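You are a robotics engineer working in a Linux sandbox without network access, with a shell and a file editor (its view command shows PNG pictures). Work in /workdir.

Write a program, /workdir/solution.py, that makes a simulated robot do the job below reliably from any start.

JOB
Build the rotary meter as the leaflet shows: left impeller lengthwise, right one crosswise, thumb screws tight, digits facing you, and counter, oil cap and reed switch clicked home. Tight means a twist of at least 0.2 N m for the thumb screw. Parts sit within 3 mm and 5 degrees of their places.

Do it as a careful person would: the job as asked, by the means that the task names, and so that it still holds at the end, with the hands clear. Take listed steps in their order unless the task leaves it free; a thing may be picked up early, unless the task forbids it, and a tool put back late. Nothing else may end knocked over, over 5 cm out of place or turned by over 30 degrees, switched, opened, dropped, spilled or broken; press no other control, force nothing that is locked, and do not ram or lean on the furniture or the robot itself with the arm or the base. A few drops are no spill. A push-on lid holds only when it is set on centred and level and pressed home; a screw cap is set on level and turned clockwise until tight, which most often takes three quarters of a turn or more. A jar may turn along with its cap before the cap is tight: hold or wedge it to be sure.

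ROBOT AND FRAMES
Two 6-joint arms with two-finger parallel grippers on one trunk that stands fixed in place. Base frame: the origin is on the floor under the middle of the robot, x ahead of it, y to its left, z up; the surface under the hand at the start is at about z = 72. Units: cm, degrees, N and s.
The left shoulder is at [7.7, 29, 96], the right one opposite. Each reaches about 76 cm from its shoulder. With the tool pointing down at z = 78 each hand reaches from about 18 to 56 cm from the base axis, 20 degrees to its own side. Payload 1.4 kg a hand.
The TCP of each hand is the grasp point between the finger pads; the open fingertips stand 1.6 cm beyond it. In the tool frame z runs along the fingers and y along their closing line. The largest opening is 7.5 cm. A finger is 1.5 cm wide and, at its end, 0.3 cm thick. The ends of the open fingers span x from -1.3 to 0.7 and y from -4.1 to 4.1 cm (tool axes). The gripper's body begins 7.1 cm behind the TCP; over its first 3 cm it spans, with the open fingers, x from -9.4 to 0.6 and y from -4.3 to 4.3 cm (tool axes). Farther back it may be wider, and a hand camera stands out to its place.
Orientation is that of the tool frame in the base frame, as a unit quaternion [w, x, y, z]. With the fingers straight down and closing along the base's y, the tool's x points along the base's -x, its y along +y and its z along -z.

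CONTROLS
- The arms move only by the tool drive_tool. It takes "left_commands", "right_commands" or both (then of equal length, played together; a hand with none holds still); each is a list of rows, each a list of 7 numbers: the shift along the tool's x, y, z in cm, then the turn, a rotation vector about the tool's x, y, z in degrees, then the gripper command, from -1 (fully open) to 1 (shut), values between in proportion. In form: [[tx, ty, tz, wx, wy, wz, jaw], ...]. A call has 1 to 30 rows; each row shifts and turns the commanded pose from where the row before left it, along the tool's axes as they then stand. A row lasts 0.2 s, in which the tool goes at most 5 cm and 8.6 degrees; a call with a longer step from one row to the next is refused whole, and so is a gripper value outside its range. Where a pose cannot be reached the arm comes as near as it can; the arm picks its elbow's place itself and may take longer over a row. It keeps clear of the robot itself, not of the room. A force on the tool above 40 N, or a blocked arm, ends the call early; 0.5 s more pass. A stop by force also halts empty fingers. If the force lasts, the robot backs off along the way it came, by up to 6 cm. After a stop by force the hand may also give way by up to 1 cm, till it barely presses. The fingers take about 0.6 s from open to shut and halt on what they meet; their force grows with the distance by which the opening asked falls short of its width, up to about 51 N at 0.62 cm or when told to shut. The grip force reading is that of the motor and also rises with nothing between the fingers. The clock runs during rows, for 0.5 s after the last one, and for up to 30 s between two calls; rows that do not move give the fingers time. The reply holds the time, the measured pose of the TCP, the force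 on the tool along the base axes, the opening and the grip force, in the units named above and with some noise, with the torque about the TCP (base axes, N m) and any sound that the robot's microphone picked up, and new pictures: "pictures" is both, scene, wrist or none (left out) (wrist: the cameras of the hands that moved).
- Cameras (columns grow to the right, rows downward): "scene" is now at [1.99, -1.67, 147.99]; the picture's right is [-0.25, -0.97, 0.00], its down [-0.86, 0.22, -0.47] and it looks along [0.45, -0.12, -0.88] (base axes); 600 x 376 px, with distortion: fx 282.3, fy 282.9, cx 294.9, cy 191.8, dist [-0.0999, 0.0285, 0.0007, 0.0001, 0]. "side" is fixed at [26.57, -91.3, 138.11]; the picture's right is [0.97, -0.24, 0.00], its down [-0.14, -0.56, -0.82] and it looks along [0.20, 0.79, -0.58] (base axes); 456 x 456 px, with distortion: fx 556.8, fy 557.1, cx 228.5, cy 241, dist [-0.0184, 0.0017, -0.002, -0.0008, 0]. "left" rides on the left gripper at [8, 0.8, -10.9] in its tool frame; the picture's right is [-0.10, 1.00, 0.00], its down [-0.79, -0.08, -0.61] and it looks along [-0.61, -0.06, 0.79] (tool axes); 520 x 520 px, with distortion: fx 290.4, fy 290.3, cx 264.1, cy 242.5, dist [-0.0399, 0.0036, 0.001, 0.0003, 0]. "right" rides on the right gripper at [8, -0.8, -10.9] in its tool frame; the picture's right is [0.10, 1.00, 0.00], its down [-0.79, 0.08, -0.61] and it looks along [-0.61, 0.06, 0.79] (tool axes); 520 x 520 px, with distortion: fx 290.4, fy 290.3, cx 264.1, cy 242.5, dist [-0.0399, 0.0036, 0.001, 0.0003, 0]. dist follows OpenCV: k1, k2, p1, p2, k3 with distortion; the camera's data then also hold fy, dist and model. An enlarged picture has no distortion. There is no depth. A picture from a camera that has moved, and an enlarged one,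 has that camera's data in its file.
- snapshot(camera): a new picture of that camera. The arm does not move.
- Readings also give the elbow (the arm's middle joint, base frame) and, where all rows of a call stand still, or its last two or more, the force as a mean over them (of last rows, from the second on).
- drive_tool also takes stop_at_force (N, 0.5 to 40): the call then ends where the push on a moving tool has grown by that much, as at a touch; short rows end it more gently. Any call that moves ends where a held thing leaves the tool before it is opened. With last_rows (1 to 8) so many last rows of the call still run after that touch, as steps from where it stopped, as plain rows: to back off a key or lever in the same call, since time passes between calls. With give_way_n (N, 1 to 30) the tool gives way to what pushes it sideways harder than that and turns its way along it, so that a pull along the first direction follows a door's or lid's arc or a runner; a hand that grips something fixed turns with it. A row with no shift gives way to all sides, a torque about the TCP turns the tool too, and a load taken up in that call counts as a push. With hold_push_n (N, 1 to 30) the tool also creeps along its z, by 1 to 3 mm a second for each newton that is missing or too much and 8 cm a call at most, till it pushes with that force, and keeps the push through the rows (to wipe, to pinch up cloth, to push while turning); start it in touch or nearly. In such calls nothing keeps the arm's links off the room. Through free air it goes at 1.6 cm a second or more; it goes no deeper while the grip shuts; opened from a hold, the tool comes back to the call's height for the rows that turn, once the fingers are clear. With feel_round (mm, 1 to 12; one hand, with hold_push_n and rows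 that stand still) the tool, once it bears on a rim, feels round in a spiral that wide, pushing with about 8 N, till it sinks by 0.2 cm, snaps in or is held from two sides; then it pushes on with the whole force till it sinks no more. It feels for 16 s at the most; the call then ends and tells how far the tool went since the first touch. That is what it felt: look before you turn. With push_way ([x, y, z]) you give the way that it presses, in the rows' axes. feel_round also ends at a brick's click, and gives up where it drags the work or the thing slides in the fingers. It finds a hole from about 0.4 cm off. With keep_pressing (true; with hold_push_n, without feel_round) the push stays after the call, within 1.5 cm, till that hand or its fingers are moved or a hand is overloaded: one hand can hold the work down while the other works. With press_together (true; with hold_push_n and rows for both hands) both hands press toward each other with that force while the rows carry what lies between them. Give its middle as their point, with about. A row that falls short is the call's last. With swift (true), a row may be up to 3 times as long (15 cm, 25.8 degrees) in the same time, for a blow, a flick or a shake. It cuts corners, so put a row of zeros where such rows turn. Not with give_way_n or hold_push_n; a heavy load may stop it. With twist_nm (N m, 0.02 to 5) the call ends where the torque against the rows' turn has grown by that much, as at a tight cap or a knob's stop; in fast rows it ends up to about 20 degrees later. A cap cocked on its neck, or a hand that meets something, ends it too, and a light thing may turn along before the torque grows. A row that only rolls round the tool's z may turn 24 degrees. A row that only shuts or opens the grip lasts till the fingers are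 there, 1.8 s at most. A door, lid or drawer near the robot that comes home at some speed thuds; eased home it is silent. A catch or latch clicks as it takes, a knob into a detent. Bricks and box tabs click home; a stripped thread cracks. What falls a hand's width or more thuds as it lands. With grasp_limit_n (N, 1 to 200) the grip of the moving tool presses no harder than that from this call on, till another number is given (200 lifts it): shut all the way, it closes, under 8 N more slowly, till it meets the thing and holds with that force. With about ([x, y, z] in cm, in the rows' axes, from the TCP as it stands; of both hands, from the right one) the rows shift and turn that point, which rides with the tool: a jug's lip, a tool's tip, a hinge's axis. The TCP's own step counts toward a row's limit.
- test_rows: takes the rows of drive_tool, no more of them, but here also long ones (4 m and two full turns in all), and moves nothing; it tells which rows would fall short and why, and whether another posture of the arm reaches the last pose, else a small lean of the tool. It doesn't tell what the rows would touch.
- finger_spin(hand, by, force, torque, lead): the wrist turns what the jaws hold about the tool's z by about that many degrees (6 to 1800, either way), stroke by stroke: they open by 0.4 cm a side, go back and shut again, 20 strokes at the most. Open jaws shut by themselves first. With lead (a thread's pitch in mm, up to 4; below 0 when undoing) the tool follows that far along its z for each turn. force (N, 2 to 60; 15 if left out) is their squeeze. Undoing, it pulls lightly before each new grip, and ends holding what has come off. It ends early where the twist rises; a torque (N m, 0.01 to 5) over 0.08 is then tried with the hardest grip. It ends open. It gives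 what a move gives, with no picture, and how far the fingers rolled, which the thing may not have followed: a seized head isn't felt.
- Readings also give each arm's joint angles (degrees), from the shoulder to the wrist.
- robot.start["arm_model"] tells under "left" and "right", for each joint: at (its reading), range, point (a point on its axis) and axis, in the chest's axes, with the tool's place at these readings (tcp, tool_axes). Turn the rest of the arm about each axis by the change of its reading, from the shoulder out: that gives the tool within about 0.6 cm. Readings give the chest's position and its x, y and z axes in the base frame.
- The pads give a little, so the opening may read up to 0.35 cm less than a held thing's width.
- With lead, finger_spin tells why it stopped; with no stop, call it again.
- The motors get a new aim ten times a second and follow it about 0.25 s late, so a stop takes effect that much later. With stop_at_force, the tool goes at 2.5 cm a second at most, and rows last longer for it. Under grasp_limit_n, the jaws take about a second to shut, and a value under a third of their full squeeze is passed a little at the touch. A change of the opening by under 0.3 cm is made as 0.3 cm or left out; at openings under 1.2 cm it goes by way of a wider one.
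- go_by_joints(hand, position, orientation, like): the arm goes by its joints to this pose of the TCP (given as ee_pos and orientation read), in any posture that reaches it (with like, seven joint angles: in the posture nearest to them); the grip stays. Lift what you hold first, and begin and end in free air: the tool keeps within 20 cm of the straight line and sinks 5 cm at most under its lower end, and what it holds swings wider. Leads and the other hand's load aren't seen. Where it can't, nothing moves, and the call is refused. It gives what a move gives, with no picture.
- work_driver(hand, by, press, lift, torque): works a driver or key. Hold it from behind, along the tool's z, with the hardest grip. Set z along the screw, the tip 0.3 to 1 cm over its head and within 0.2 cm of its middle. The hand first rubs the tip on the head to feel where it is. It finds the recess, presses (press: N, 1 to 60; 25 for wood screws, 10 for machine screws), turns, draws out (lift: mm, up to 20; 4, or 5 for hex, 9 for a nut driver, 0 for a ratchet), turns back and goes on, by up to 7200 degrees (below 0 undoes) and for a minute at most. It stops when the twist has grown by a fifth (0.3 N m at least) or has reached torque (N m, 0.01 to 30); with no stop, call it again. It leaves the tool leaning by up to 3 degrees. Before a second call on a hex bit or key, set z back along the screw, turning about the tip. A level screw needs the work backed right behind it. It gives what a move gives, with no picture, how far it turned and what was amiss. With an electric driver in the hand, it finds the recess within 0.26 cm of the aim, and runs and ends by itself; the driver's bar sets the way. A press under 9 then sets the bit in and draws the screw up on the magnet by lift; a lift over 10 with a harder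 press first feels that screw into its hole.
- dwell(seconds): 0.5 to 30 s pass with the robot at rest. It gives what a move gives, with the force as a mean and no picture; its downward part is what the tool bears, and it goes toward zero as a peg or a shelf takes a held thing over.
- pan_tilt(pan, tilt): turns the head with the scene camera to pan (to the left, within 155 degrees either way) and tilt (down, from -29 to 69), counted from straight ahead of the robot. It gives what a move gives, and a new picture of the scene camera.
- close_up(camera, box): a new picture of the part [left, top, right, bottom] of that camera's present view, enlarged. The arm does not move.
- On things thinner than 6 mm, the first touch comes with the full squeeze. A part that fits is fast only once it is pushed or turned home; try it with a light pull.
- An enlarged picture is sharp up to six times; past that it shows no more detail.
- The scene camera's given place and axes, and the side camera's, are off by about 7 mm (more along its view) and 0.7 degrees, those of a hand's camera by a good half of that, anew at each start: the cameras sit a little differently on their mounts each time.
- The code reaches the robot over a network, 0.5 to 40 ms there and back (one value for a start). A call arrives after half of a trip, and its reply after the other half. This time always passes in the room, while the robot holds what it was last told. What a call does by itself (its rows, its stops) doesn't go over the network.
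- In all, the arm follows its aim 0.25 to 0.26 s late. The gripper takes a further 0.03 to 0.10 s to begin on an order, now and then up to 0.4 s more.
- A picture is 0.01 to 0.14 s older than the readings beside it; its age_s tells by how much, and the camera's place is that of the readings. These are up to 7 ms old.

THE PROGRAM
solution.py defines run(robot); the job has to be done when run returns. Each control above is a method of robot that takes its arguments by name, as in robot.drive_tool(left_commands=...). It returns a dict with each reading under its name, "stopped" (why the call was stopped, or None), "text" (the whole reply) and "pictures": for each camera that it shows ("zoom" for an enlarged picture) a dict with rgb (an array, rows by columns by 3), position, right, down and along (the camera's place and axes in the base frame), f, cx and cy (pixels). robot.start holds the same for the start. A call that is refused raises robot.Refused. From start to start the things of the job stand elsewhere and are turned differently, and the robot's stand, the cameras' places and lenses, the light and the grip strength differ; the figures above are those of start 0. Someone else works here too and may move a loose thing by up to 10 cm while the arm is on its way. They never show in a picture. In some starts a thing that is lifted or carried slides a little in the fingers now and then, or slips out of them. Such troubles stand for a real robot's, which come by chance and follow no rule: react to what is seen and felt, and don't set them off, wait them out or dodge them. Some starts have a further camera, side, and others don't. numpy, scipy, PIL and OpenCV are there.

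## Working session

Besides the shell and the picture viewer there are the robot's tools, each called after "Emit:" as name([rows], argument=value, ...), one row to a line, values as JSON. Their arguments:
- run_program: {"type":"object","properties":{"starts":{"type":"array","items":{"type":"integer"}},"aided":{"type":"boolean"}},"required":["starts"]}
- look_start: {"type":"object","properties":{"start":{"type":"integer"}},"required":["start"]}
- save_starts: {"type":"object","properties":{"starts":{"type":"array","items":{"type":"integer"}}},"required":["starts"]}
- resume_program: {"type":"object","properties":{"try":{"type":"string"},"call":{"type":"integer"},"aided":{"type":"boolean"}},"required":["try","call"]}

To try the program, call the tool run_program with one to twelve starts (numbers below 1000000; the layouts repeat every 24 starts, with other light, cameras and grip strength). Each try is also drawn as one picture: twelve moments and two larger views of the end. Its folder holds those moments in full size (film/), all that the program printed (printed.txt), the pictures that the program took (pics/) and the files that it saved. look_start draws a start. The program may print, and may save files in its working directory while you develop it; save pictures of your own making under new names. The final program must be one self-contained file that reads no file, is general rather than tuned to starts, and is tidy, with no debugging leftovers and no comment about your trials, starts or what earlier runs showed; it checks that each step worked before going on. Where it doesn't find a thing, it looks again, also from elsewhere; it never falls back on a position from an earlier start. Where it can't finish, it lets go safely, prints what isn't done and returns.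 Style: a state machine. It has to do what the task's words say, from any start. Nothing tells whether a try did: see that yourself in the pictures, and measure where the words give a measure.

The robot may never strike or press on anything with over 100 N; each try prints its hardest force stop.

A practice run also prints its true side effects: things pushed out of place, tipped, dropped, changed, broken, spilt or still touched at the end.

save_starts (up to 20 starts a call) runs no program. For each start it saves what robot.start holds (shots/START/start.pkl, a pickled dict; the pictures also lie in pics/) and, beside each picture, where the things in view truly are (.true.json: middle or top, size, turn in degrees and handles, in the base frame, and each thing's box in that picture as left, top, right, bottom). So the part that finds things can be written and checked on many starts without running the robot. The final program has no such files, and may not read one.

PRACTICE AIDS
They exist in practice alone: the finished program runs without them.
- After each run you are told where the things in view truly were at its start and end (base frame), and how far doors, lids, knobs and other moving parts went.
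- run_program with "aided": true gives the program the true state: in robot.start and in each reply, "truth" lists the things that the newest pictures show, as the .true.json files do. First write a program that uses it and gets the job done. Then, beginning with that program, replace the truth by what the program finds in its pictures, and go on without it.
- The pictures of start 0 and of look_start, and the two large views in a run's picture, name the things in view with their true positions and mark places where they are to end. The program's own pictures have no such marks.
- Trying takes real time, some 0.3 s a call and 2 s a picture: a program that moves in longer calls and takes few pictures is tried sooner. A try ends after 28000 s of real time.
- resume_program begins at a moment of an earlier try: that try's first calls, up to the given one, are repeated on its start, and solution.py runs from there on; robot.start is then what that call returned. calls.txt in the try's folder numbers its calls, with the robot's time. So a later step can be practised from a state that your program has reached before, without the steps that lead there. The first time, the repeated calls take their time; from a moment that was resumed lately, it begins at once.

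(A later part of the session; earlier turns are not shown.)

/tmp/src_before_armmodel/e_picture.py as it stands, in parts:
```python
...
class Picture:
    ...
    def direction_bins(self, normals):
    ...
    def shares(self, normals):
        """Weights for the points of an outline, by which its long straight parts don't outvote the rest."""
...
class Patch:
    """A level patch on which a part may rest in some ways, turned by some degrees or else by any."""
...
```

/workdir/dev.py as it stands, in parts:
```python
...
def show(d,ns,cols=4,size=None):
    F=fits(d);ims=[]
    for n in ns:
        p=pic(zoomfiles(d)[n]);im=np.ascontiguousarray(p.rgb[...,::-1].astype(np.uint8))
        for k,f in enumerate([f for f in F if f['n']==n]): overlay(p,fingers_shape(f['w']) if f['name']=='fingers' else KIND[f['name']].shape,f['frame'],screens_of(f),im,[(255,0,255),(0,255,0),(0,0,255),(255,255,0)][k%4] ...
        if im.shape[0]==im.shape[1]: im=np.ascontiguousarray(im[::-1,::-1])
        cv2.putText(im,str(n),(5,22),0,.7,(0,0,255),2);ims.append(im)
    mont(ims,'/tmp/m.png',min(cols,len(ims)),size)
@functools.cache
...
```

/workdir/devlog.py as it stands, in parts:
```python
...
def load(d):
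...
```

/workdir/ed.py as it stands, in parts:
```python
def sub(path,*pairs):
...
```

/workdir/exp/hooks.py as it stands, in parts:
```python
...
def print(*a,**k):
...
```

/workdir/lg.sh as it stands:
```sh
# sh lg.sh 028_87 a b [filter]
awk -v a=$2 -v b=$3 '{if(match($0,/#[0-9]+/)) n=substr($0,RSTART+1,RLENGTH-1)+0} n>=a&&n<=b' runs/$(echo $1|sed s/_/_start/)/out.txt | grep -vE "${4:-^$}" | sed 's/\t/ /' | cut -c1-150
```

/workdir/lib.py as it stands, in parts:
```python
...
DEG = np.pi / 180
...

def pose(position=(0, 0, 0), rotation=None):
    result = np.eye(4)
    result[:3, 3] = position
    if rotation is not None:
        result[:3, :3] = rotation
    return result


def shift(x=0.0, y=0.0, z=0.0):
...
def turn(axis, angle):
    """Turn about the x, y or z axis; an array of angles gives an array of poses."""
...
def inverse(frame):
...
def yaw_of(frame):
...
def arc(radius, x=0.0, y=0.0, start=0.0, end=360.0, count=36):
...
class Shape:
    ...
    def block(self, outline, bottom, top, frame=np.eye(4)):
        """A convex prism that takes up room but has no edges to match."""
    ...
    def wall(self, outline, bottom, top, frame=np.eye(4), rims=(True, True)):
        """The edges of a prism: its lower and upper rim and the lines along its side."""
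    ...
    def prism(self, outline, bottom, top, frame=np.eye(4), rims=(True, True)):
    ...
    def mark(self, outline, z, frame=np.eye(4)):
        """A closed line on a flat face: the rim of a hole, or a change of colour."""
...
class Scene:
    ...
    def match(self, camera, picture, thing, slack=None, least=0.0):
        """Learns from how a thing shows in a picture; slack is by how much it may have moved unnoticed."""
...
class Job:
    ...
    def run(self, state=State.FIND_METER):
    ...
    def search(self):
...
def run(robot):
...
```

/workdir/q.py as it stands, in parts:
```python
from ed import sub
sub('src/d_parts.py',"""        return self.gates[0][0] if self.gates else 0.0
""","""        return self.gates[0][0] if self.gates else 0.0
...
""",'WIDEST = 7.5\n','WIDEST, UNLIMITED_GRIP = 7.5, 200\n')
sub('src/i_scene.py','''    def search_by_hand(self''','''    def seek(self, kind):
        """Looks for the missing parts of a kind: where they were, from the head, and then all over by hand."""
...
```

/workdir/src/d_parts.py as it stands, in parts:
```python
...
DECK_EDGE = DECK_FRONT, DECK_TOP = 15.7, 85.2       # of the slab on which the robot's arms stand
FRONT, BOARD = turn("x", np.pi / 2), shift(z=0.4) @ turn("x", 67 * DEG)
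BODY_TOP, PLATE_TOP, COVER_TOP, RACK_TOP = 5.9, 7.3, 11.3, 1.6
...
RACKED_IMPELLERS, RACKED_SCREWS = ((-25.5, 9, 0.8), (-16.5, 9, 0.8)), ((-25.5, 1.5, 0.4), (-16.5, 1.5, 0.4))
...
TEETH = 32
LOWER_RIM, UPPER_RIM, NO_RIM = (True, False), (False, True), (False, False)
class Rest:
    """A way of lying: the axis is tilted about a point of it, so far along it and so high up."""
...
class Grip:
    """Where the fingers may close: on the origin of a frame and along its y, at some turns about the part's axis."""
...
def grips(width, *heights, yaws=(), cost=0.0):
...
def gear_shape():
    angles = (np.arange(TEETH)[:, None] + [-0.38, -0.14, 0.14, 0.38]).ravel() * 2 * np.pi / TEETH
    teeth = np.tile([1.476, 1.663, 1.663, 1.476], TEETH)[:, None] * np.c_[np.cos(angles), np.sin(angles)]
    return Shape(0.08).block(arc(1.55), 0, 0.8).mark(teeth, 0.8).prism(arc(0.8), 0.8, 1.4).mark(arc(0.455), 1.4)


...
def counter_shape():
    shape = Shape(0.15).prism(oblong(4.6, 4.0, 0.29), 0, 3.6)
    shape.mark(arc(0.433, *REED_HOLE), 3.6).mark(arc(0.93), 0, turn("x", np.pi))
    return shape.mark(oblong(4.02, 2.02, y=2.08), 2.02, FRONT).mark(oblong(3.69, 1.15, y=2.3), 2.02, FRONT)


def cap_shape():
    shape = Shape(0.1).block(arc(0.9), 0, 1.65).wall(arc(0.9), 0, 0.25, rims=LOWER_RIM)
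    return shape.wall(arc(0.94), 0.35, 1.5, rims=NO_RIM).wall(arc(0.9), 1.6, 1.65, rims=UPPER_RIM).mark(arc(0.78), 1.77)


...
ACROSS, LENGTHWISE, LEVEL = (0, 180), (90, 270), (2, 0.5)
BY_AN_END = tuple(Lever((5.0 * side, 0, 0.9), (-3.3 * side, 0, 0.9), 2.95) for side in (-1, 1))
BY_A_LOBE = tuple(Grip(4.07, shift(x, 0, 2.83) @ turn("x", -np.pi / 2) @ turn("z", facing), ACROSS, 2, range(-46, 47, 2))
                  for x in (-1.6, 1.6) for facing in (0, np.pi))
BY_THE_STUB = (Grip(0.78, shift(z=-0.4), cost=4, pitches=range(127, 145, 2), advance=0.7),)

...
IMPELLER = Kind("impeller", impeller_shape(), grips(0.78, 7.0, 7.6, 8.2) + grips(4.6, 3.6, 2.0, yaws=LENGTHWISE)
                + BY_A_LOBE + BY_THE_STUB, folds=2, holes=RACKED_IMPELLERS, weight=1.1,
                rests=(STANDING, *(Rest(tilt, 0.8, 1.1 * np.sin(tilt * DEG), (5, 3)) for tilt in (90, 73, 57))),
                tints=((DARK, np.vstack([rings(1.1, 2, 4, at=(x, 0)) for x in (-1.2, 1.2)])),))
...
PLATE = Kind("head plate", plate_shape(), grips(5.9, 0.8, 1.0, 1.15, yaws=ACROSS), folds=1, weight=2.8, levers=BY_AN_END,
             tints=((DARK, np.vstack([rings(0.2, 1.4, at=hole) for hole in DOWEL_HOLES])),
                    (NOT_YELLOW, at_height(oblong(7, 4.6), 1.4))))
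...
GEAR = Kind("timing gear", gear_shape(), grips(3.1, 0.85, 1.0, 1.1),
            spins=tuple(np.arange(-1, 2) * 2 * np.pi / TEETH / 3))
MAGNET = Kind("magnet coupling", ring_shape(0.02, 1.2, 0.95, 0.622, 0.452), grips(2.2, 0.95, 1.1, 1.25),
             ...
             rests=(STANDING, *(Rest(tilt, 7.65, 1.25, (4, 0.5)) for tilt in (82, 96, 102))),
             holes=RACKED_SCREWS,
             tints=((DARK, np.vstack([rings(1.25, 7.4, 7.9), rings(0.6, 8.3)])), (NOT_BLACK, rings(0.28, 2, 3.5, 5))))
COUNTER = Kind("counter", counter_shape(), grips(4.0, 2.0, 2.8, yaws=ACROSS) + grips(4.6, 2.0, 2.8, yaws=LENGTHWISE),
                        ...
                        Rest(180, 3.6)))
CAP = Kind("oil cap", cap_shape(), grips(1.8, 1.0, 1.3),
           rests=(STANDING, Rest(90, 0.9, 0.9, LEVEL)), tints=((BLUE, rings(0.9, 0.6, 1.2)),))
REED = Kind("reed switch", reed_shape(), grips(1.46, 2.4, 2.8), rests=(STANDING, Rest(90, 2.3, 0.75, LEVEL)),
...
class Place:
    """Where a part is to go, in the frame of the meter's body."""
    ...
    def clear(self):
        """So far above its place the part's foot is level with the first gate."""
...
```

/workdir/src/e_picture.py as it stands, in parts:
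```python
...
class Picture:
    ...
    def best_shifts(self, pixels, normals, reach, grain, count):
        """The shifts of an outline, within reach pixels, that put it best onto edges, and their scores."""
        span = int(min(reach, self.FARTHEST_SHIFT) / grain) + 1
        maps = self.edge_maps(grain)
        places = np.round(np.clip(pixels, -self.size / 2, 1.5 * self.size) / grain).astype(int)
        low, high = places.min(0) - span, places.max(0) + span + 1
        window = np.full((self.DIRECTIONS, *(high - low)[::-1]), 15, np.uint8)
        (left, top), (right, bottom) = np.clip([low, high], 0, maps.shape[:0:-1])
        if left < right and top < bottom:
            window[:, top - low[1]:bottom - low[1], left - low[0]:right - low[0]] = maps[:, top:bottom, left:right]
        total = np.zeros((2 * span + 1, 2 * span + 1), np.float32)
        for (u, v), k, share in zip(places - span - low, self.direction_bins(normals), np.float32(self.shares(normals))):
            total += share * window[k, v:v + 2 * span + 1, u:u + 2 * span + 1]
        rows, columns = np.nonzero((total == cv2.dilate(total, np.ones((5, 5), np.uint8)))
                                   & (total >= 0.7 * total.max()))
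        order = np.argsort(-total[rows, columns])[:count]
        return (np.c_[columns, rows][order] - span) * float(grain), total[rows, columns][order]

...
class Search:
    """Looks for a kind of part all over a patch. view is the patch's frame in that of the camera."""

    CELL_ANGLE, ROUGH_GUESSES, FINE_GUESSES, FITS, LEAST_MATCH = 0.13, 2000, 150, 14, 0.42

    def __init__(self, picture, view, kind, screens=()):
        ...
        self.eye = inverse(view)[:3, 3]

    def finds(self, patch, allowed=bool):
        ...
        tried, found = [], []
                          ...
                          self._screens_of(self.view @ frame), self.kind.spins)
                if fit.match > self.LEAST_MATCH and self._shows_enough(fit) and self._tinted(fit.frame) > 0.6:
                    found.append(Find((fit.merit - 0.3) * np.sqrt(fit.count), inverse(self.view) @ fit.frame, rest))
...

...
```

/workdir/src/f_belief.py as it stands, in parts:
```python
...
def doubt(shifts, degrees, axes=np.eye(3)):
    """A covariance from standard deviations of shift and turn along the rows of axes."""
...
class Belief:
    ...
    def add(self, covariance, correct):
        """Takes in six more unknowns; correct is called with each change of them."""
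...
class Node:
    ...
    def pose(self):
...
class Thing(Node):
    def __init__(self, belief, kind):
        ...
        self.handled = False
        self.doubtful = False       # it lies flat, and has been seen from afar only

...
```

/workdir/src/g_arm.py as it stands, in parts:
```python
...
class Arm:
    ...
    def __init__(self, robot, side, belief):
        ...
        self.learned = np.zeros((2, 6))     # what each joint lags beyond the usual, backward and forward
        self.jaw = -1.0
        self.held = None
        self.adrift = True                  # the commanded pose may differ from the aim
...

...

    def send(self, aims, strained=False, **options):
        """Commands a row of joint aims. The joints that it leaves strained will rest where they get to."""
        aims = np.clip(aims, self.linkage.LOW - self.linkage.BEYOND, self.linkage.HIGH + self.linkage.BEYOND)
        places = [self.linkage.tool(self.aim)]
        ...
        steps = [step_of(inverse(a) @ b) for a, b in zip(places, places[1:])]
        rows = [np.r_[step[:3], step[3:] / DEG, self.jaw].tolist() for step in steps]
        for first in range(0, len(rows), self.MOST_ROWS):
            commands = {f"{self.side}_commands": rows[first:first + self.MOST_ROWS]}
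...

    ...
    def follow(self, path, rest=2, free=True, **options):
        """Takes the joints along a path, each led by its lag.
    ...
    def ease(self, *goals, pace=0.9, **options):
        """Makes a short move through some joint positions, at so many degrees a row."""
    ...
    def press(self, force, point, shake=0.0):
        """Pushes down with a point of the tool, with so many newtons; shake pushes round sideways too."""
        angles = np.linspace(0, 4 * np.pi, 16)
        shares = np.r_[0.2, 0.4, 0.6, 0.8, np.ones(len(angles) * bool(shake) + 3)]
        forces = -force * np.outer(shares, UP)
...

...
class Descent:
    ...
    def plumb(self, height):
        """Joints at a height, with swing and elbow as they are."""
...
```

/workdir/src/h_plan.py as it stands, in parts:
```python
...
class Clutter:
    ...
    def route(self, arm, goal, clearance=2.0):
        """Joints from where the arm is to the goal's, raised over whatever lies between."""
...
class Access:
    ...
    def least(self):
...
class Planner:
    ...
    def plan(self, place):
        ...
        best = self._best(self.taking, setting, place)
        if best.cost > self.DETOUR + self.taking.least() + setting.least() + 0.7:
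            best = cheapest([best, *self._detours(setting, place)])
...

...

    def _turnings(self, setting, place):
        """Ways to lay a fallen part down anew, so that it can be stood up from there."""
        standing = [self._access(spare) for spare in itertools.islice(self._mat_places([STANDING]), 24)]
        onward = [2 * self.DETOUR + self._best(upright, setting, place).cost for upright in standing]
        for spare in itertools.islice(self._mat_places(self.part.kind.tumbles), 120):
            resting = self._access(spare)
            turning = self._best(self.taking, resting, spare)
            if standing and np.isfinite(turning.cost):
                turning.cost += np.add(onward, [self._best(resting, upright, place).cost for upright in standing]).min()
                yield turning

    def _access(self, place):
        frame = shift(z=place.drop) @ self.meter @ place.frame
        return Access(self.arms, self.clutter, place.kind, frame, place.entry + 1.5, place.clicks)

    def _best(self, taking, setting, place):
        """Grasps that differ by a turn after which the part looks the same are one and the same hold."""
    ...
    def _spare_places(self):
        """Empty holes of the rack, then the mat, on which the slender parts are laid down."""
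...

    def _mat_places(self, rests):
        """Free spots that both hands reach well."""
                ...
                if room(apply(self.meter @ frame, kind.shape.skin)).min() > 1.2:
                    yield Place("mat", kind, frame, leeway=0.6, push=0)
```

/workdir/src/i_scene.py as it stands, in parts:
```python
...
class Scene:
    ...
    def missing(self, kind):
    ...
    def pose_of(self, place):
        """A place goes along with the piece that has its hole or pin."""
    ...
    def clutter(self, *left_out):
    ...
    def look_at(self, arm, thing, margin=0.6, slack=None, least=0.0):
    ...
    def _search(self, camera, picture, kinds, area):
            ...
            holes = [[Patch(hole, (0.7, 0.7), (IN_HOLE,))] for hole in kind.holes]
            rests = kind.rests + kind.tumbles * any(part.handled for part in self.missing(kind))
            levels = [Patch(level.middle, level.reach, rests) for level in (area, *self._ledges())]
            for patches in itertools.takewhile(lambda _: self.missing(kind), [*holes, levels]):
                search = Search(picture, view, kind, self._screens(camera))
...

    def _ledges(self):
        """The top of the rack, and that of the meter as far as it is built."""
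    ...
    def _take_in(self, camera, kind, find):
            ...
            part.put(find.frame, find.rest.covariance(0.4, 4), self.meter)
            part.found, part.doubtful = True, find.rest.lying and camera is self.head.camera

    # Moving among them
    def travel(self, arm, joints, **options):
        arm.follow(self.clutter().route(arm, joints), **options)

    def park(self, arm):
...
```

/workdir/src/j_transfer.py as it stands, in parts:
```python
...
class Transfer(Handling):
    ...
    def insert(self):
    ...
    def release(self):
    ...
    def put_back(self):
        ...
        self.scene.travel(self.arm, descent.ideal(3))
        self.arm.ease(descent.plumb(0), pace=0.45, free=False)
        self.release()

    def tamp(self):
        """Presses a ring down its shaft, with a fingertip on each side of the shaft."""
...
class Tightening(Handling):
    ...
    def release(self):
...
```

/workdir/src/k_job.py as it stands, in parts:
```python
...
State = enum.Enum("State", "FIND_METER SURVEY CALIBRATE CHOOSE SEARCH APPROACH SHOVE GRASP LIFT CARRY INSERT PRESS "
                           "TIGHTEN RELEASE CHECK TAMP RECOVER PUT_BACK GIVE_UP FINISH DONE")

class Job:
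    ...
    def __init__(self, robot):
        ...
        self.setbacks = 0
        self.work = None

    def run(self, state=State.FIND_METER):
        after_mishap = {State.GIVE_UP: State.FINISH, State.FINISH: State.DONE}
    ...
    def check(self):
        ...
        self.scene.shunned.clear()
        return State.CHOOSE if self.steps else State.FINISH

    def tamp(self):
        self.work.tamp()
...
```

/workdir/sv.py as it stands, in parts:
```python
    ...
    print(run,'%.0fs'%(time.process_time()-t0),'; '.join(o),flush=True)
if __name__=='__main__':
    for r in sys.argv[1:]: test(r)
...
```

```bash
cd /workdir && sh lg.sh 031_119 96 250 'trim|body' | grep -E "^(PLAN|SETBACK|PRINT|MISSING|FOUND (imp|dowel|head))|TEXT" | cut -c1-170 | head -50; echo; for s in 109 112 103; do echo == $s; grep -A400 "TEST DROP counter" runs/031_start$s/out.txt | grep -E "^(PLAN|SETBACK|PRINT|MISSING|FOUND counter)|in hand" | head -9 | cut -c1-190; done
```

```text
FOUND head plate 7.2 TRUE [14.5 10.8 0.7] foot 0.0 yaw 88 tilt 0 belief [14.45 10.66 0.74] yaw 88 tilt 1
FOUND dowel pin 4.2 TRUE [-26.5 -5. 2.2] foot 0.4 yaw 0 tilt 0 belief [-26.5 -4.94 2.2 ] yaw -0 tilt 2
FOUND dowel pin 3.9 TRUE [-21. -5. 2.2] foot 0.4 yaw 0 tilt 0 belief [-21.05 -5. 2.2 ] yaw 0 tilt 2
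MISSING ['impeller'] leaflet True
FOUND impeller 3.2 TRUE [-24.1 32.8 1.1] foot 0.0 yaw -103 tilt 90 belief [-27.13 27.95 3.06] yaw -12 tilt 56
PLAN impeller -> right impeller left c2.3 w0.78 pinch [0. 0. 7.] rel5 [-1. 58. 92. -30. -10. 7.] [-45. 59. 56. 62. -4. 45.]
SETBACK #102 t276 the impeller is not where it was seen
FOUND impeller 3.3 TRUE [-24.1 32.8 1.1] foot 0.0 yaw -103 tilt 90 belief [-26.43 27.8 2.76] yaw -4 tilt 62
PLAN impeller -> right impeller left c3.3 w0.78 pinch [0. 0. 7.] rel-5 [-9. 59. 90. -26. 9. 32.] [-49. 60. 55. 67. 5. 71.]
SETBACK #108 t298 the impeller is not where it was seen
FOUND head plate 7.1 TRUE [14.5 10.8 0.7] foot 0.0 yaw 88 tilt 0 belief [14.45 10.65 0.74] yaw 88 tilt 1
FOUND dowel pin 4.2 TRUE [-26.5 -5. 2.2] foot 0.4 yaw 0 tilt 0 belief [-26.5 -4.95 2.2 ] yaw -0 tilt 2
FOUND dowel pin 3.8 TRUE [-21. -5. 2.2] foot 0.4 yaw 0 tilt 0 belief [-20.98 -4.95 2.2 ] yaw -0 tilt 1
MISSING ['impeller'] leaflet True
FOUND impeller 3.5 TRUE [-1.6 0. 5.7] foot 0.9 yaw 0 tilt 0 belief [0.53 -2.75 7.03] yaw 0 tilt 90
PLAN impeller -> right impeller right c3.2 w0.78 pinch [0. 0. 7.] rel-40 [59. 34. 115. 6. -46. 43.] [20. 45. 102. 25. 39. 103.]
SETBACK #132 t406 the impeller is not where it was seen
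PRINT skipped right impeller
PLAN dowel pin -> left dowel pin left c0.7 w0.80 pinch [0. 0. 2.7] rel10 [-8. 27. 127. 15. -4. 22.] [-36. 48. 77. 46. -4. 24.]
SETBACK #150 t439 TEST DROP dowel pin 0 TRUE [-25.2 -3.7 3.4] foot 1.6 yaw -3 tilt 0 belief [-20.06 -0.36 12.74] yaw -9 tilt 2
FOUND head plate 7.2 TRUE [14.5 10.8 0.7] foot 0.0 yaw 88 tilt 0 belief [14.45 10.65 0.74] yaw 88 tilt 1
FOUND dowel pin 4.4 TRUE [-21. -5. 2.2] foot 0.4 yaw 0 tilt 0 belief [3.4 -20.69 0.4 ] yaw -91 tilt 91
MISSING ['impeller'] leaflet True
FOUND dowel pin 3.7 TRUE [-21. -5. 2.2] foot 0.4 yaw 0 tilt 0 belief [3.17 -20.81 0.4 ] yaw -91 tilt 90
PLAN dowel pin -> left dowel pin left c0.7 w0.80 pinch [0. 0. 2.7] rel10 [-16. 29. 124. 17. 4. -26.] [-35. 48. 77. 46. 4. -24.]
PLAN dowel pin -> right dowel pin left cinf w0.80 pinch [0. 0. 2.4] rel-140 [-83. 113. 24. 133. 48. -90.] [-50. 136. 24. -192. 25. -33.]
SETBACK #197 t533 no hand gets at the dowel pin
FOUND head plate 7.2 TRUE [14.5 10.8 0.7] foot 0.0 yaw 88 tilt 0 belief [14.45 10.65 0.74] yaw 88 tilt 1
FOUND dowel pin 4.4 TRUE [-4.6 1.8 6.5] foot 4.7 yaw -21 tilt 0 belief [3.4 -20.69 0.4 ] yaw -91 tilt 91
FOUND impeller 0.3 TRUE [-1.6 0. 5.7] foot 0.9 yaw 0 tilt 0 belief [0.51 -1.13 10.07] yaw 11 tilt 31
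MISSING [] leaflet True
FOUND dowel pin 3.8 TRUE [-4.6 1.8 6.5] foot 4.7 yaw -21 tilt 0 belief [3.2 -20.8 0.4] yaw 89 tilt 90
PLAN dowel pin -> right dowel pin left cinf w0.80 pinch [0. 0. 2.4] rel-140 [-39. 92. 83. -260. -88. -85.] [-50. 136. 24. -192. 25. -33.]
SETBACK #210 t577 no hand gets at the dowel pin
PRINT skipped right dowel pin
PLAN head plate -> mat right c2.5 w0.00 pinch [-5. 4.55 0.96] rel6 [26. 61. 68. 46. 0. -4.] [23. 53. 84. 39. 3. -37.]
SETBACK #219 t618 the head plate had to be turned round first
FOUND head plate 6.8 TRUE [16.5 11.3 0.7] foot 0.0 yaw 117 tilt 0 belief [16.46 11.28 0.85] yaw 117 tilt 1
PLAN head plate -> mat right c2.4 w0.00 pinch [-5. -4.55 0.79] rel4 [5. 56. 78. 44. -5. 65.] [10. 49. 92. 40. -5. 100.]
SETBACK #233 t668 the head plate had to be turned round first
FOUND head plate 7.9 TRUE [14.1 10.9 0.7] foot 0.0 yaw 85 tilt 0 belief [14.07 10.97 0.78] yaw 85 tilt 1
PLAN head plate -> mat right c2.5 w0.00 pinch [-5. 4.55 0.87] rel4 [26. 63. 64. 48. 0. -4.] [23. 54. 81. 41. 3. -36.]
SETBACK #247 t720 the head plate had to be turned round first

== 109
SETBACK #549 t911 TEST DROP counter 50 TRUE [31.5 -0.4 2.3] foot 0.0 yaw -91 tilt 90 belief [25.94 -3.56 7.83] yaw 8 tilt 52
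FOUND counter 8.3 TRUE [31.5 -0.4 2.3] foot 0.0 yaw -91 tilt 90 belief [31.61 -0.36 2.31] yaw -133 tilt 90
MISSING [] leaflet True
FOUND counter 5.1 TRUE [31.5 -0.4 2.3] foot 0.0 yaw -91 tilt 90 belief [32.14 -0.24 2.43] yaw 13 tilt 91
PLAN counter -> mat right c6.2 w4.00 pinch [0. 0. 2.8] rel-40 [-20. 34. 141. -44. -12. 10.] [50. 59. 90. 64. -24. -33.]
	in hand [0.02 -0. -0.03 0.39 -0.95 -0.92] w 3.96 TRUE [31.7 -0.2 4.9] foot 2.6 yaw 76 tilt 90 belief [32.27 -0.03 5.21] yaw 39 tilt 92
SETBACK #583 t982 the counter has to be taken anew
PLAN counter -> counter right c0.3 w4.00 pinch [0. 0. 2.] rel10 [33. 26. 131. 18. 8. -57.] [24. 36. 82. 57. 9. -65.]
	in hand [0.05 -0.01 0.11 -0.74 0.2 0.37] w 3.96 TRUE [-0.2 -13.6 4.4] foot 2.5 yaw 0 tilt 178 belief [-0.11 -13.74 4.29] yaw -0 tilt 1
== 112
SETBACK #573 t1016 TEST DROP counter 50 TRUE [24. -11.7 2. ] foot 0.0 yaw -136 tilt 90 belief [28.49 -1.7 7.61] yaw 167 tilt 49
FOUND counter 8.4 TRUE [24. -11.7 2. ] foot 0.0 yaw -136 tilt 90 belief [24.29 -11.72 1.79] yaw -136 tilt 1
MISSING [] leaflet True
PLAN counter -> counter right c1.7 w4.00 pinch [0. 0. 2.8] rel-5 [-19. 27. 130. 27. 2. 27.] [38. 42. 75. 67. -4. -52.]
	in hand [0.08 -0.06 0.06 0.44 -0.62 0.02] w 3.57 TRUE [24.1 -11.4 4.5] foot 2.4 yaw -136 tilt 91 belief [24.25 -11.66 4.36] yaw -136 tilt 1
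SETBACK #687 t1188 the counter does not go in
	in hand [0.11 -0.08 -0.02 0.38 -0.66 0.11] w 3.57 TRUE [-1.6 -0.1 17.4] foot 15.2 yaw 0 tilt 86 belief [-1.58 0.05 17.44] yaw 0 tilt 4
SETBACK #771 t1300 the counter does not go in
PLAN counter -> counter right c3.2 w4.00 pinch [0. 0. 2.8] rel20 [-9. 11. 154. -1. -12. 35.] [29. 28. 95. 48. 18. -59.]
== 103
SETBACK #661 t1370 TEST DROP counter 50 TRUE [35.3 -15.5 2. ] foot 0.0 yaw -142 tilt 90 belief [25.48 -12.5 8.09] yaw -58 tilt 51
FOUND counter 9.3 TRUE [35.3 -15.5 2. ] foot 0.0 yaw -142 tilt 90 belief [35.34 -15.51 2. ] yaw -142 tilt 90
MISSING [] leaflet True
FOUND counter 9.3 TRUE [35.3 -15.5 2. ] foot 0.0 yaw -142 tilt 90 belief [35.46 -15.33 2.02] yaw -142 tilt 90
PLAN counter -> counter left cinf w4.00 pinch [0. 0. 2.] rel-140 [-62. 111. 24. -45. -41. -90.] [-50. 126. 24. -182. 25. -33.]
SETBACK #673 t1403 no hand gets at the counter
PRINT skipped counter
PLAN oil cap -> oil cap right c0.9 w1.80 pinch [0. 0. 1.3] rel15 [19. 23. 140. 14. 15. -80.] [22. 40. 79. 48. 7. -27.]
	in hand [-0.01 -0.01 -0.03 -0.63 -0.19 -0.03] w 1.68 TRUE [10.9 -16.1 3.4] foot 2.5 yaw 159 tilt 1 belief [10.97 -16.23 3.35] yaw 0 tilt 1
```

```bash
cd /workdir && cat > /tmp/v.py <<'E'
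import glob,json,numpy as np,cv2,sys
def tiles_of(run,P,lo,hi,R=5.5,most=4):
  d='/workdir/runs/%s/pics/'%run.replace('_','_start');P=np.array(P);tiles=[]
  for f in sorted(glob.glob(d+'*zoom.json'),key=lambda f:int(f.split('/')[-1].split('_')[0])):
    n=int(f.split('/')[-1].split('_')[0])
    if not lo<=n<=hi: continue
    j=json.load(open(f))
    v=P-j['position'];z=v@j['along']
    ff=j.get('f',j.get('fx'))
    u,w=j['cx']+ff*(v@j['right'])/z,j['cy']+ff*(v@j['down'])/z
    im=cv2.imread(f[:-5]+'.png');h,wd=im.shape[:2]
    r=ff*R/z
    if z>0 and min(r*.3,90)<u<wd-min(r*.3,90) and min(r*.3,90)<w<h-min(r*.3,90):
        M=np.array([[125/r,0,125-u*125/r],[0,125/r,125-w*125/r]])
        t=cv2.warpAffine(im,M,(250,250));cv2.putText(t,run[4:]+':'+str(n),(5,20),0,.6,(0,0,255),2);tiles.append(t)
  tiles=tiles[:most]
  while len(tiles)<most: tiles.append(np.zeros((250,250,3),np.uint8))
  return np.hstack(tiles)
if __name__=='__main__':
  cv2.imwrite('/tmp/m.png',np.vstack([tiles_of(*a) for a in eval(sys.argv[1])]))
E
cp /tmp/v.py vw.py; grep -A12 "TEST DROP thumb" runs/031_start114/out.txt | grep "screw" | cut -c1-170; sh lg.sh 031_114 518 620 'trim|body' | grep -E "^(PLAN|SETBACK|PRINT|MISSING|FOUND (thumb))|TEXT|in hand|= " | cut -c1-170
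```

```text
SETBACK #518 t807 TEST DROP thumb screw 0 TRUE [-24.8 5.2 5.8] foot 1.6 yaw 137 tilt 176 belief [-11.79 1.82 14.19] yaw 6 tilt 4
FOUND thumb screw 6.8 TRUE [-25.3 1.6 4.6] foot 0.3 yaw 0 tilt 3 belief [-25.33 1.75 4.55] yaw -2 tilt 3
FOUND thumb screw 2.7 TRUE [-24.6 5. 5.7] foot 1.6 yaw 137 tilt 180 belief [-27.79 5.24 2.12] yaw 79 tilt 78
SETBACK #518 t807 TEST DROP thumb screw 0 TRUE [-24.8 5.2 5.8] foot 1.6 yaw 137 tilt 176 belief [-11.79 1.82 14.19] yaw 6 tilt 4
FOUND thumb screw 6.8 TRUE [-25.3 1.6 4.6] foot 0.3 yaw 0 tilt 3 belief [-25.33 1.75 4.55] yaw -2 tilt 3
FOUND thumb screw 2.7 TRUE [-24.6 5. 5.7] foot 1.6 yaw 137 tilt 180 belief [-27.79 5.24 2.12] yaw 79 tilt 78
MISSING [] leaflet True
FOUND thumb screw 4.7 TRUE [-24.6 5. 5.7] foot 1.6 yaw 137 tilt 180 belief [-23.31 7.25 2.5 ] yaw -33 tilt 84
PLAN thumb screw -> left thumb screw right c0.5 w2.40 pinch [0. 0. 7.65] rel25 [45. 58. 58. 38. -1. 7.] [26. 26. 100. 33. 14. -32.]
 in hand [0.02 -0.02 0.13 -1.29 -0.19 -1.62] w 2.28 TRUE [-25.1 1.5 6.6] foot 2.4 yaw 0 tilt 4 belief [-25.29 1.63 6.73] yaw 0 tilt 4
 = left thumb screw [-0.19 -0.01 0.27 -0.39 1.36 -0.63] TRUE [-5.3 -0.3 10.1] foot 6.0 yaw 20 tilt 2 belief [-5.31 -0.38 10.04] yaw 19 tilt 2
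 = left thumb screw [-0.15 0.03 0.34 -0.34 1.33 -0.63] TRUE [-5.3 -0.3 10.1] foot 6.0 yaw 20 tilt 2 belief [-5.34 -0.33 10.11] yaw 19 tilt 2
 = left thumb screw [-0.04 -0. 0. 0.18 -0.24 1.57] TRUE [-5.3 -0.4 9.7] foot 5.6 yaw 10 tilt 0 belief [-5.28 -0.34 9.77] yaw 21 tilt 0
PLAN thumb screw -> mat left c5.4 w2.40 pinch [0. 0. 7.65] rel-70 [-24. 59. 68. 39. -2. 9.] [-46. 41. 107. 29. -12. 74.]
SETBACK #569 t932 the thumb screw is no longer where it was
PLAN thumb screw -> mat left c6.7 w2.40 pinch [0. 0. 7.65] rel-55 [-23. 50. 88. 16. -8. 17.] [-38. 40. 111. 25. -27. 80.]
SETBACK #574 t941 the thumb screw is not where it was seen
FOUND thumb screw 2.1 TRUE [-24.6 5. 5.7] foot 1.6 yaw 137 tilt 180 belief [-23.22 7.82 2.41] yaw -25 tilt 83
PLAN thumb screw -> right thumb screw right c3.7 w2.40 pinch [0. 0. 7.65] rel60 [54. 71. 51. 44. -21. -101.] [-3. 14. 134. -6. 50. -44.]
SETBACK #584 t985 the thumb screw is not where it was seen
FOUND thumb screw 2.1 TRUE [-24.6 5. 5.7] foot 1.6 yaw 137 tilt 180 belief [-26.91 11.23 2.72] yaw -89 tilt 88
PLAN thumb screw -> right thumb screw left c2.5 w2.40 pinch [0. 0. 7.65] rel65 [-5. 63. 69. 36. -22. -96.] [-57. 54. 78. -14. 24. -13.]
SETBACK #595 t1032 the thumb screw lies a little differently
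PLAN thumb screw -> right thumb screw left c2.1 w2.40 pinch [0. 0. 7.65] rel60 [-4. 64. 64. 40. -18. -92.] [-56. 54. 72. -3. 22. -14.]
SETBACK #598 t1035 the thumb screw is not where it was seen
FOUND thumb screw 4.3 TRUE [-24.6 5. 5.7] foot 1.6 yaw 137 tilt 180 belief [-25.34 7.85 2.78] yaw 13 tilt 89
MISSING [] leaflet True
FOUND thumb screw 2.0 TRUE [-24.6 5. 5.7] foot 1.6 yaw 137 tilt 180 belief [-27.28 11.05 2.89] yaw -90 tilt 91
PLAN thumb screw -> right thumb screw left c2.7 w2.40 pinch [0. 0. 7.65] rel70 [-5. 63. 69. 36. -20. -95.] [-57. 53. 83. -24. 26. -11.]
SETBACK #618 t1119 the thumb screw lies a little differently
PRINT skipped right thumb screw
PLAN counter -> counter right c1.3 w4.00 pinch [0. 0. 2.] rel-5 [-29. 34. 119. 32. -1. -14.] [16. 31. 93. 55. 5. 106.]
```

```bash
cd /workdir
cat > /tmp/t.py <<'E'
import glob,sys,pickle,numpy as np,re
from devlog import load
for d in sorted(glob.glob('/workdir/runs/03[01]_start*')):
    if d.endswith('119'): continue
    L=load(d);out=open(d+'/out.txt').read()
    m=re.search(r'CHECK #(\d+)[^=]*= right impeller',out);ms=re.findall(r'CHECK #(\d+)[^=]*= right impeller',out);n0=int(ms[-1])
    marks=[];cur=''
    for line in out.split('\n'):
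        if line.startswith('PLAN'): cur=line.split(' -> ')[1].split(' c')[0].replace('right ','r').replace('left ','l')[:7]
        mm=re.match(r'([A-Z]+) #(\d+)',line)
        if mm: marks.append((int(mm[2]),cur+':'+mm[1][:3]))
    last=None;o=[]
    for l in L[n0:]:
        I=sorted([t for t in l[3].get('truth',[]) if t['name']=='impeller'],key=lambda t:-t['centre'][1])
        if len(I)<2: continue
        y=tuple(int(round((t['yaw']+(45 if d.endswith('105') else 0)+45)%90-45)) for t in I)
        if last is None or max(abs(a-b) for a,b in zip(y,last))>=2: o.append('#%d %s %s'%(l[0],[m for n,m in marks if n<l[0]][-1] if last else '',y));last=y
    print(d[-3:],' '.join(o),'end',y)
E
./py /tmp/t.py
```

```text
104 #101  (1, 0) end (1, 1)
105 #168  (-1, 0) #229 head pl:APP (-1, 2) end (-2, 2)
106 #323  (-1, 0) end (-2, 0)
108 #103  (-1, 0) end (0, 0)
110 #186  (0, 0) end (0, 0)
115 #102  (0, 1) end (-1, 1)
116 #106  (0, -1) end (0, -2)
117 #119  (0, 0) #188 head pl:APP (-2, -2) end (-2, -2)
t96 #93  (0, 0) #163 head pl:APP (-1, -3) end (-1, -3)
t97 #135  (1, 0) end (1, 0)
t98 #128  (0, 0) end (0, 0)
t99 #144  (0, 0) #215 mat rig:APP (-2, 1) #366 ltiming:INS (0, 1) end (0, 1)
100 #91  (0, 0) end (0, 0)
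101 #116  (-1, 1) end (-1, 0)
102 #121  (-1, 0) end (0, 0)
103 #108  (-1, 1) #171 head pl:APP (-3, -2) end (-3, -1)
107 #101  (1, 0) #167 head pl:APP (-2, 1) end (-2, 1)
109 #127  (0, 0) end (0, 0)
111 #104  (1, 0) end (1, 0)
112 #98  (0, 0) end (0, 0)
113 #105  (0, 0) #177 head pl:APP (-2, 1) end (-2, 0)
114 #95  (0, 0) end (0, -1)
118 #121  (-1, 0) #231 head pl:INS (-5, -7) end (-5, -7)
```

```bash
cd /workdir && cat > /tmp/t.py <<'E'
import glob,sys,pickle,numpy as np,re
from devlog import load
for r in ('031_start118','031_start103','030_start117','030_start96','031_start107'):
    d='/workdir/runs/'+r
    L=load(d);out=open(d+'/out.txt').read()
    ms=re.findall(r'CHECK #(\d+)[^=]*= right impeller',out);n0=int(ms[-1])
    marks=[];cur=''
    for line in out.split('\n'):
        if line.startswith('PLAN'): cur=line.split(' -> ')[1].split(' c')[0].replace('right ','r').replace('left ','l')[:4]
        mm=re.match(r'([A-Z]+) #(\d+)',line)
        if mm: marks.append((int(mm[2]),cur+':'+mm[1][:3]))
    last=None;o=[];t=0;pn=0
    for l in L[n0:]:
        t=l[3].get('t',t)
        I=sorted([t for t in l[3].get('truth',[]) if t['name']=='impeller'],key=lambda t:-t['centre'][1])
        if len(I)<2 or not l[3]['pictures']: continue
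        y=tuple(int(round((t['yaw']+45)%90-45)) for t in I)
        if y!=last: o.append('(%d)#%d t%d %s %s'%(pn,l[0],t,[m for n,m in marks if n<l[0]][-1],y));last=y
        pn=l[0]
    print(d[-3:],' | '.join(o))
E
./py /tmp/t.py; sh lg.sh 031_118 180 245 'trim|body' | cut -c1-170 | head -50
```

```text
118 (0)#122 t206 rimp:CHE (-1, 0) | (190)#193 t304 mat :APP (-2, 0) | (229)#233 t378 head:INS (-5, -7)
103 (0)#109 t193 rimp:CHE (-1, 1) | (169)#172 t278 head:APP (-3, -2) | (364)#370 t696 rtim:CHE (-3, -1)
117 (0)#120 t200 rimp:CHE (0, 0) | (186)#189 t295 head:APP (-2, -2)
t96 (0)#94 t172 rimp:CHE (0, 0) | (161)#164 t270 head:APP (-1, -3) | (214)#220 t349 lbal:CHE (-2, -3) | (302)#308 t504 ltim:CHE (-1, -3)
107 (0)#102 t171 rimp:CHE (1, 0) | (165)#168 t259 head:APP (-2, 1)
INSERT #180 t288
 #182 r pin m0.85 n75 s0.5 [0. -0. -0. -0.06 0.17 0.75] 
 = right dowel pin [-0.01 0.04 0.06 0.2 0.76 0.13] TRUE [4.7 1.8 6.6] foot 4.8 yaw -10 tilt 1 belief [4.57 1.82 6.56] yaw -10 tilt 1
PRESS #185 t294
 = right dowel pin [0. 0.07 0.05 0.31 0.75 0.17] TRUE [4.7 1.8 6.6] foot 4.8 yaw -10 tilt 1 belief [4.54 1.82 6.55] yaw -10 tilt 1
RELEASE #186 t296
CHECK #188 t300
 #190 r pin m0.82 n84 s0.9 [0.08 0.05 -0.05 0.29 -0.14 -1.4 ] 
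 = right dowel pin [0.02 0.01 0.01 0.28 -0.13 -1.41] TRUE [4.6 1.8 6.5] foot 4.7 yaw -11 tilt 0 belief [4.6 1.81 6.51] yaw -11 tilt 0
CHOOSE #190 t300
PLAN head plate -> mat right c5.8 w5.90 pinch [0. 0. 1.] rel25 [18. 68. 57. 33. 11. -25.] [4. 23. 147. 9. 25. -85.]
APPROACH #190 t300
 #193 r plate m0.88 n363 s1.0 [-0.05 -0.18 -0.12 0.17 0.09 -0.12] 
GRASP #193 t305
 #195 r plate m0.88 n363 s2.0 [-0.08 0.12 -0.01 0.18 0.12 0.04] 
 #197 r plate m0.87 n363 s1.3 [0.01 -0.06 -0.07 -0.03 -0.03 -0.09] 
LIFT #201 t316
 #203 r plate m0.85 n348 s0.3 [0.03 0.02 0. 0.18 0.01 0.09] 
 in hand [0.46 -0.02 0.31 -0.68 0.23 0.35] w 5.85 TRUE [0.2 11.8 3.4] foot 2.6 yaw 135 tilt 0 belief [0.38 11.71 3.25] yaw 135 tilt 0
CARRY #203 t318
 #205 r plate m0.87 n353 s0.1 [0. 0.01 -0. 0.03 -0.05 -0. ] 
INSERT #205 t324
 = mat [0.13 0.02 0.13 -0.32 -0.05 -0.15] TRUE [14. -17.5 0.7] foot 0.0 yaw -180 tilt 1 belief [13.98 -17.87 0.83] yaw 180 tilt 0
PRESS #206 t329
 = mat [0.12 0.04 0.12 -0.28 -0. -0.17] TRUE [14. -17.5 0.7] foot 0.0 yaw -180 tilt 1 belief [13.96 -17.88 0.82] yaw 180 tilt 0
RELEASE #207 t330
CHECK #209 t334
 #210 r plate m0.86 n363 s1.3 [0.22 0.02 0.14 -0.11 0.42 -0.15] 
SETBACK #210 t334 the head plate has to be taken anew
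 = mat [0.02 0.01 0.07 -0.16 0.7 -0.17] TRUE [14. -17.5 0.7] foot 0.0 yaw -180 tilt 0 belief [13.99 -17.97 0.77] yaw 180 tilt 1
CHOOSE #210 t334
PLAN head plate -> head plate right c1.4 w5.90 pinch [0. 0. 1.] rel-0 [2. 23. 146. 12. -0. 92.] [30. 54. 70. 56. 0. -60.]
APPROACH #210 t334
 #214 r plate m0.83 n360 s0.7 [0.02 0.05 0.05 0.13 -0.14 -0.03] 
GRASP #214 t346
 #216 r plate m0.86 n360 s0.5 [-0.03 -0. 0.01 -0.06 0.01 0.01] 
 #218 r plate m0.86 n360 s2.1 [-0.03 0.1 0. 0.05 -0.03 0.19] 
LIFT #220 t355
 #222 r plate m0.84 n360 s0.5 [-0.01 -0.01 0.03 0.03 0.04 -0.04] 
 in hand [0.01 -0.01 0.05 -0.15 0.05 -0.08] w 5.88 TRUE [14. -17.5 3.3] foot 2.6 yaw -180 tilt 1 belief [13.99 -17.92 3.39] yaw 180 tilt 0
CARRY #222 t358
 #225 r plate m0.85 n360 s0.3 [0. -0.01 0. -0.1 -0.13 -0.03] 
INSERT #226 t368
 #228 r plate m0.84 n360 s0.3 [-0. -0. -0. -0.01 0.04 0.01] 
 press 3 2 #231 t377 [-0.04 0.04 -0.67] F [-2.4, -0.8, -1.1]
 #233 r plate m0.85 n360 s0.2 [-0. -0. 0. -0.02 -0.03 0.01] 
 = head plate [0.03 0.02 0.1 -0.14 0.48 -0.18] TRUE [0. 0.1 6.7] foot 6.0 yaw 0 tilt 0 belief [-0.03 0.03 6.7 ] yaw -0 tilt 1
PRESS #238 t386
 press 6 0.0 #239 t388 [-0.02 0.06 -0.04] F [2.1, 1.8, 7.6]
 = head plate [-0.09 0.03 0.02 -0.18 0.67 -0.16] TRUE [0. 0. 6.6] foot 5.9 yaw 0 tilt 0 belief [-0.03 -0.08 6.62] yaw -0 tilt 1
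```

```bash
cd /workdir && cat > /tmp/e.py <<'E'
from ed import sub
sub('src/g_arm.py',
'''        self.jaw = -1.0
''','''        self.jaw = self.last_jaw = -1.0
''',
'''    def send(self, aims, strained=False, **options):
        """Commands a row of joint aims. The joints that it leaves strained will rest where they get to."""
''','''    def send(self, aims, strained=False, jaw_delay=0, **options):
        """Commands a row of joint aims. The joints that it leaves strained will rest where they get to."""
''',
'''        rows = [np.r_[step[:3], step[3:] / DEG, self.jaw].tolist() for step in steps]
''','''        jaws, self.last_jaw = [self.last_jaw] * jaw_delay + [self.jaw] * len(steps), self.jaw
        rows = [np.r_[step[:3], step[3:] / DEG, jaw].tolist() for step, jaw in zip(steps, jaws)]
''',
'''shake pushes round sideways too."""
        angles = np.linspace(0, 4 * np.pi, 16)
''','''shake pushes sideways, round and back."""
        angles = abs(np.linspace(-2 * np.pi, 2 * np.pi, 17))
''')
sub('src/i_scene.py',
'''        arm.follow(self.clutter().route(arm, joints), **options)
''','''        """The fingers open or close only once they have risen clear."""
        arm.follow(self.clutter().route(arm, joints), jaw_delay=4, **options)
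''',
('            rests = kind.rests + kind.tumbles','            for patches in itertools.takewhile'),
'''            tumbles = kind.tumbles * any(part.handled for part in self.missing(kind))
            levels = [Patch(level.middle, level.reach, rests)
                      for level in (area, *self._ledges()) for rests in (kind.rests, *zip(tumbles))]
''',
'''            part.found, part.doubtful = True, find.rest.lying and camera is self.head.camera
''','''            part.found, part.doubtful = True, (find.rest.lying or part.handled) and camera is self.head.camera
''')
sub('src/f_belief.py','# it lies flat, and has been seen from afar only','# it lies flat or has fallen, and has been seen from afar only')
sub('src/e_picture.py','FITS, LEAST_MATCH = 0.13, 2000, 150, 14, 0.42','FITS, LEAST_MERIT = 0.13, 2000, 150, 14, 0.41',
'if fit.match > self.LEAST_MATCH and self._shows','if fit.merit > self.LEAST_MERIT and self._shows',
'''        for (u, v), k, share in zip(places - span - low, self.direction_bins(normals), np.float32(self.shares(normals))):
''','''        bins, shares = self.direction_bins(normals), np.float32(self.shares(normals))
        for (u, v), k, share in zip(places - span - low, bins, shares):
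''')
sub('src/d_parts.py',
'''FRONT, BOARD = turn("x", np.pi / 2), shift''','''FRONT, UNDERSIDE, BOARD = turn("x", np.pi / 2), turn("x", np.pi), shift''',
'''.mark(arc(0.93), 0, turn("x", np.pi))''','''.mark(arc(0.93), 0, UNDERSIDE)''',
'''    return Shape(0.08).block(arc(1.55), 0, 0.8).mark(teeth, 0.8).prism(arc(0.8), 0.8, 1.4).mark(arc(0.455), 1.4)
''','''    shape = Shape(0.08).block(arc(1.55), 0, 0.8).mark(teeth, 0.8).prism(arc(0.8), 0.8, 1.4).mark(arc(0.455), 1.4)
    return shape.mark(teeth, 0, UNDERSIDE).mark(arc(0.455), 0, UNDERSIDE)
''',
'''.wall(arc(0.9), 0, 0.25, rims=LOWER_RIM)
''','''.wall(arc(0.9), 0, 0.25, rims=LOWER_RIM).mark(arc(0.58), 0, UNDERSIDE)
''',
'''            spins=tuple(np.arange(-1, 2) * 2 * np.pi / TEETH / 3))''','''            spins=tuple(np.arange(-1, 2) * 2 * np.pi / TEETH / 3), tumbles=(Rest(90, 0.4, 1.66, LEVEL), Rest(180, 1.4)))''',
'''             holes=RACKED_SCREWS,
''','''             tumbles=(Rest(180, 8.3),), holes=RACKED_SCREWS,
''',
'''grips(1.8, 1.0, 1.3),
''','''grips(1.8, 1.0, 1.3), tumbles=(Rest(180, 1.77),),
''',
('BY_A_LOBE = ','BY_THE_STUB'),
'''BY_A_LOBE = tuple(Grip(4.07, shift(x, 0, 2.83) @ inverse(FRONT) @ turn("z", facing), ACROSS, 2, range(-46, 47, 2))
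                  for x in (-1.6, 1.6) for facing in (0, np.pi))
''')
sub('src/h_plan.py',
'''        if best.cost > self.DETOUR + self.taking.least()''','''        if not np.isfinite(setting.least()):
            return best
        if best.cost > self.DETOUR + self.taking.least()''',
('    def _turnings(self','    def _access(self'),
'''    def _turnings(self, setting, place):
        """Ways to lay a fallen part on its side anew. For a quarter turn so low down it is let go a little early."""
        kind = self.part.kind
        goals = [setting, *map(self._access, itertools.islice(self._spare_places(), 24))]
        onward = [0, *(self.DETOUR + self._best(goal, setting, place).cost for goal in goals[1:])]
        sides = [rest for rest in kind.tumbles if rest.lying] or kind.rests[1:2]
        for spare in itertools.islice(self._mat_places(sides, 0.8 * (self.part.pose[2, 2] < -0.5)), 120):
            resting = self._access(spare)
            turning = self._best(self.taking, resting, spare)
            if np.isfinite(turning.cost):
                costs = [self._best(resting, goal, place).cost for goal in goals]
                turning.cost += self.DETOUR + np.add(costs, onward).min()
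                yield turning

''',
'def _mat_places(self, rests):','def _mat_places(self, rests, drop=0.0):',
'Place("mat", kind, frame, leeway=0.6, push=0)','Place("mat", kind, frame, drop=drop, leeway=0.6, push=0)')
sub('src/j_transfer.py',
'''        self.arm.ease(descent.plumb(0), pace=0.45, free=False)
        self.release()
''','''        self.arm.ease(descent.plumb(0), pace=0.45, free=False)
        self.part.doubtful = bool(self.part.kind.tumbles)
        self.release()
''')
sub('src/k_job.py','RELEASE CHECK TAMP','RELEASE CHECK RECHECK TAMP',
'''        self.work = None

    def run(''','''        self.rechecked = False
        self.work = None

    def run(''',
'''        return State.CHOOSE if self.steps else State.FINISH

''','''        if not self.steps:
            return State.FINISH
        return State.RECHECK if self.steps[0].kind is PLATE and not self.rechecked else State.CHOOSE

    def recheck(self):
        """A last look at the impellers, before the plate covers them."""
        scene, self.rechecked = self.scene, True
        for part in scene.parts:
            if part.kind is IMPELLER and scene.look_at(self.work.arm, part, 0.8, doubt(0.05, (1, 1, 6))):
                if abs(np.sin(yaw_of(inverse(scene.pose_of(part.built)) @ part.pose))) > 3.5 * DEG:
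                    print(f"Setback: the {part.built.name} has turned")
                    self.steps.insert(0, part.built)
                    part.built = None
        return State.CHOOSE

''')
E
PYTHONPATH=/workdir python3 /tmp/e.py; python3 build.py devlog.py exp/simple.py exp/hooks.py exp/ck.py; awk 'length>120{print FILENAME":"FNR": "length}' src/*.py
./py vw.py "[('031_102',(33.2,-0.4,72.7),360,700,2.6),('031_111',(35,0.8,72.9),790,1300,2),('031_114',(51.5,9.1,77.7),540,700,6)]"
```

```text
src/d_parts.py:210: 121
```

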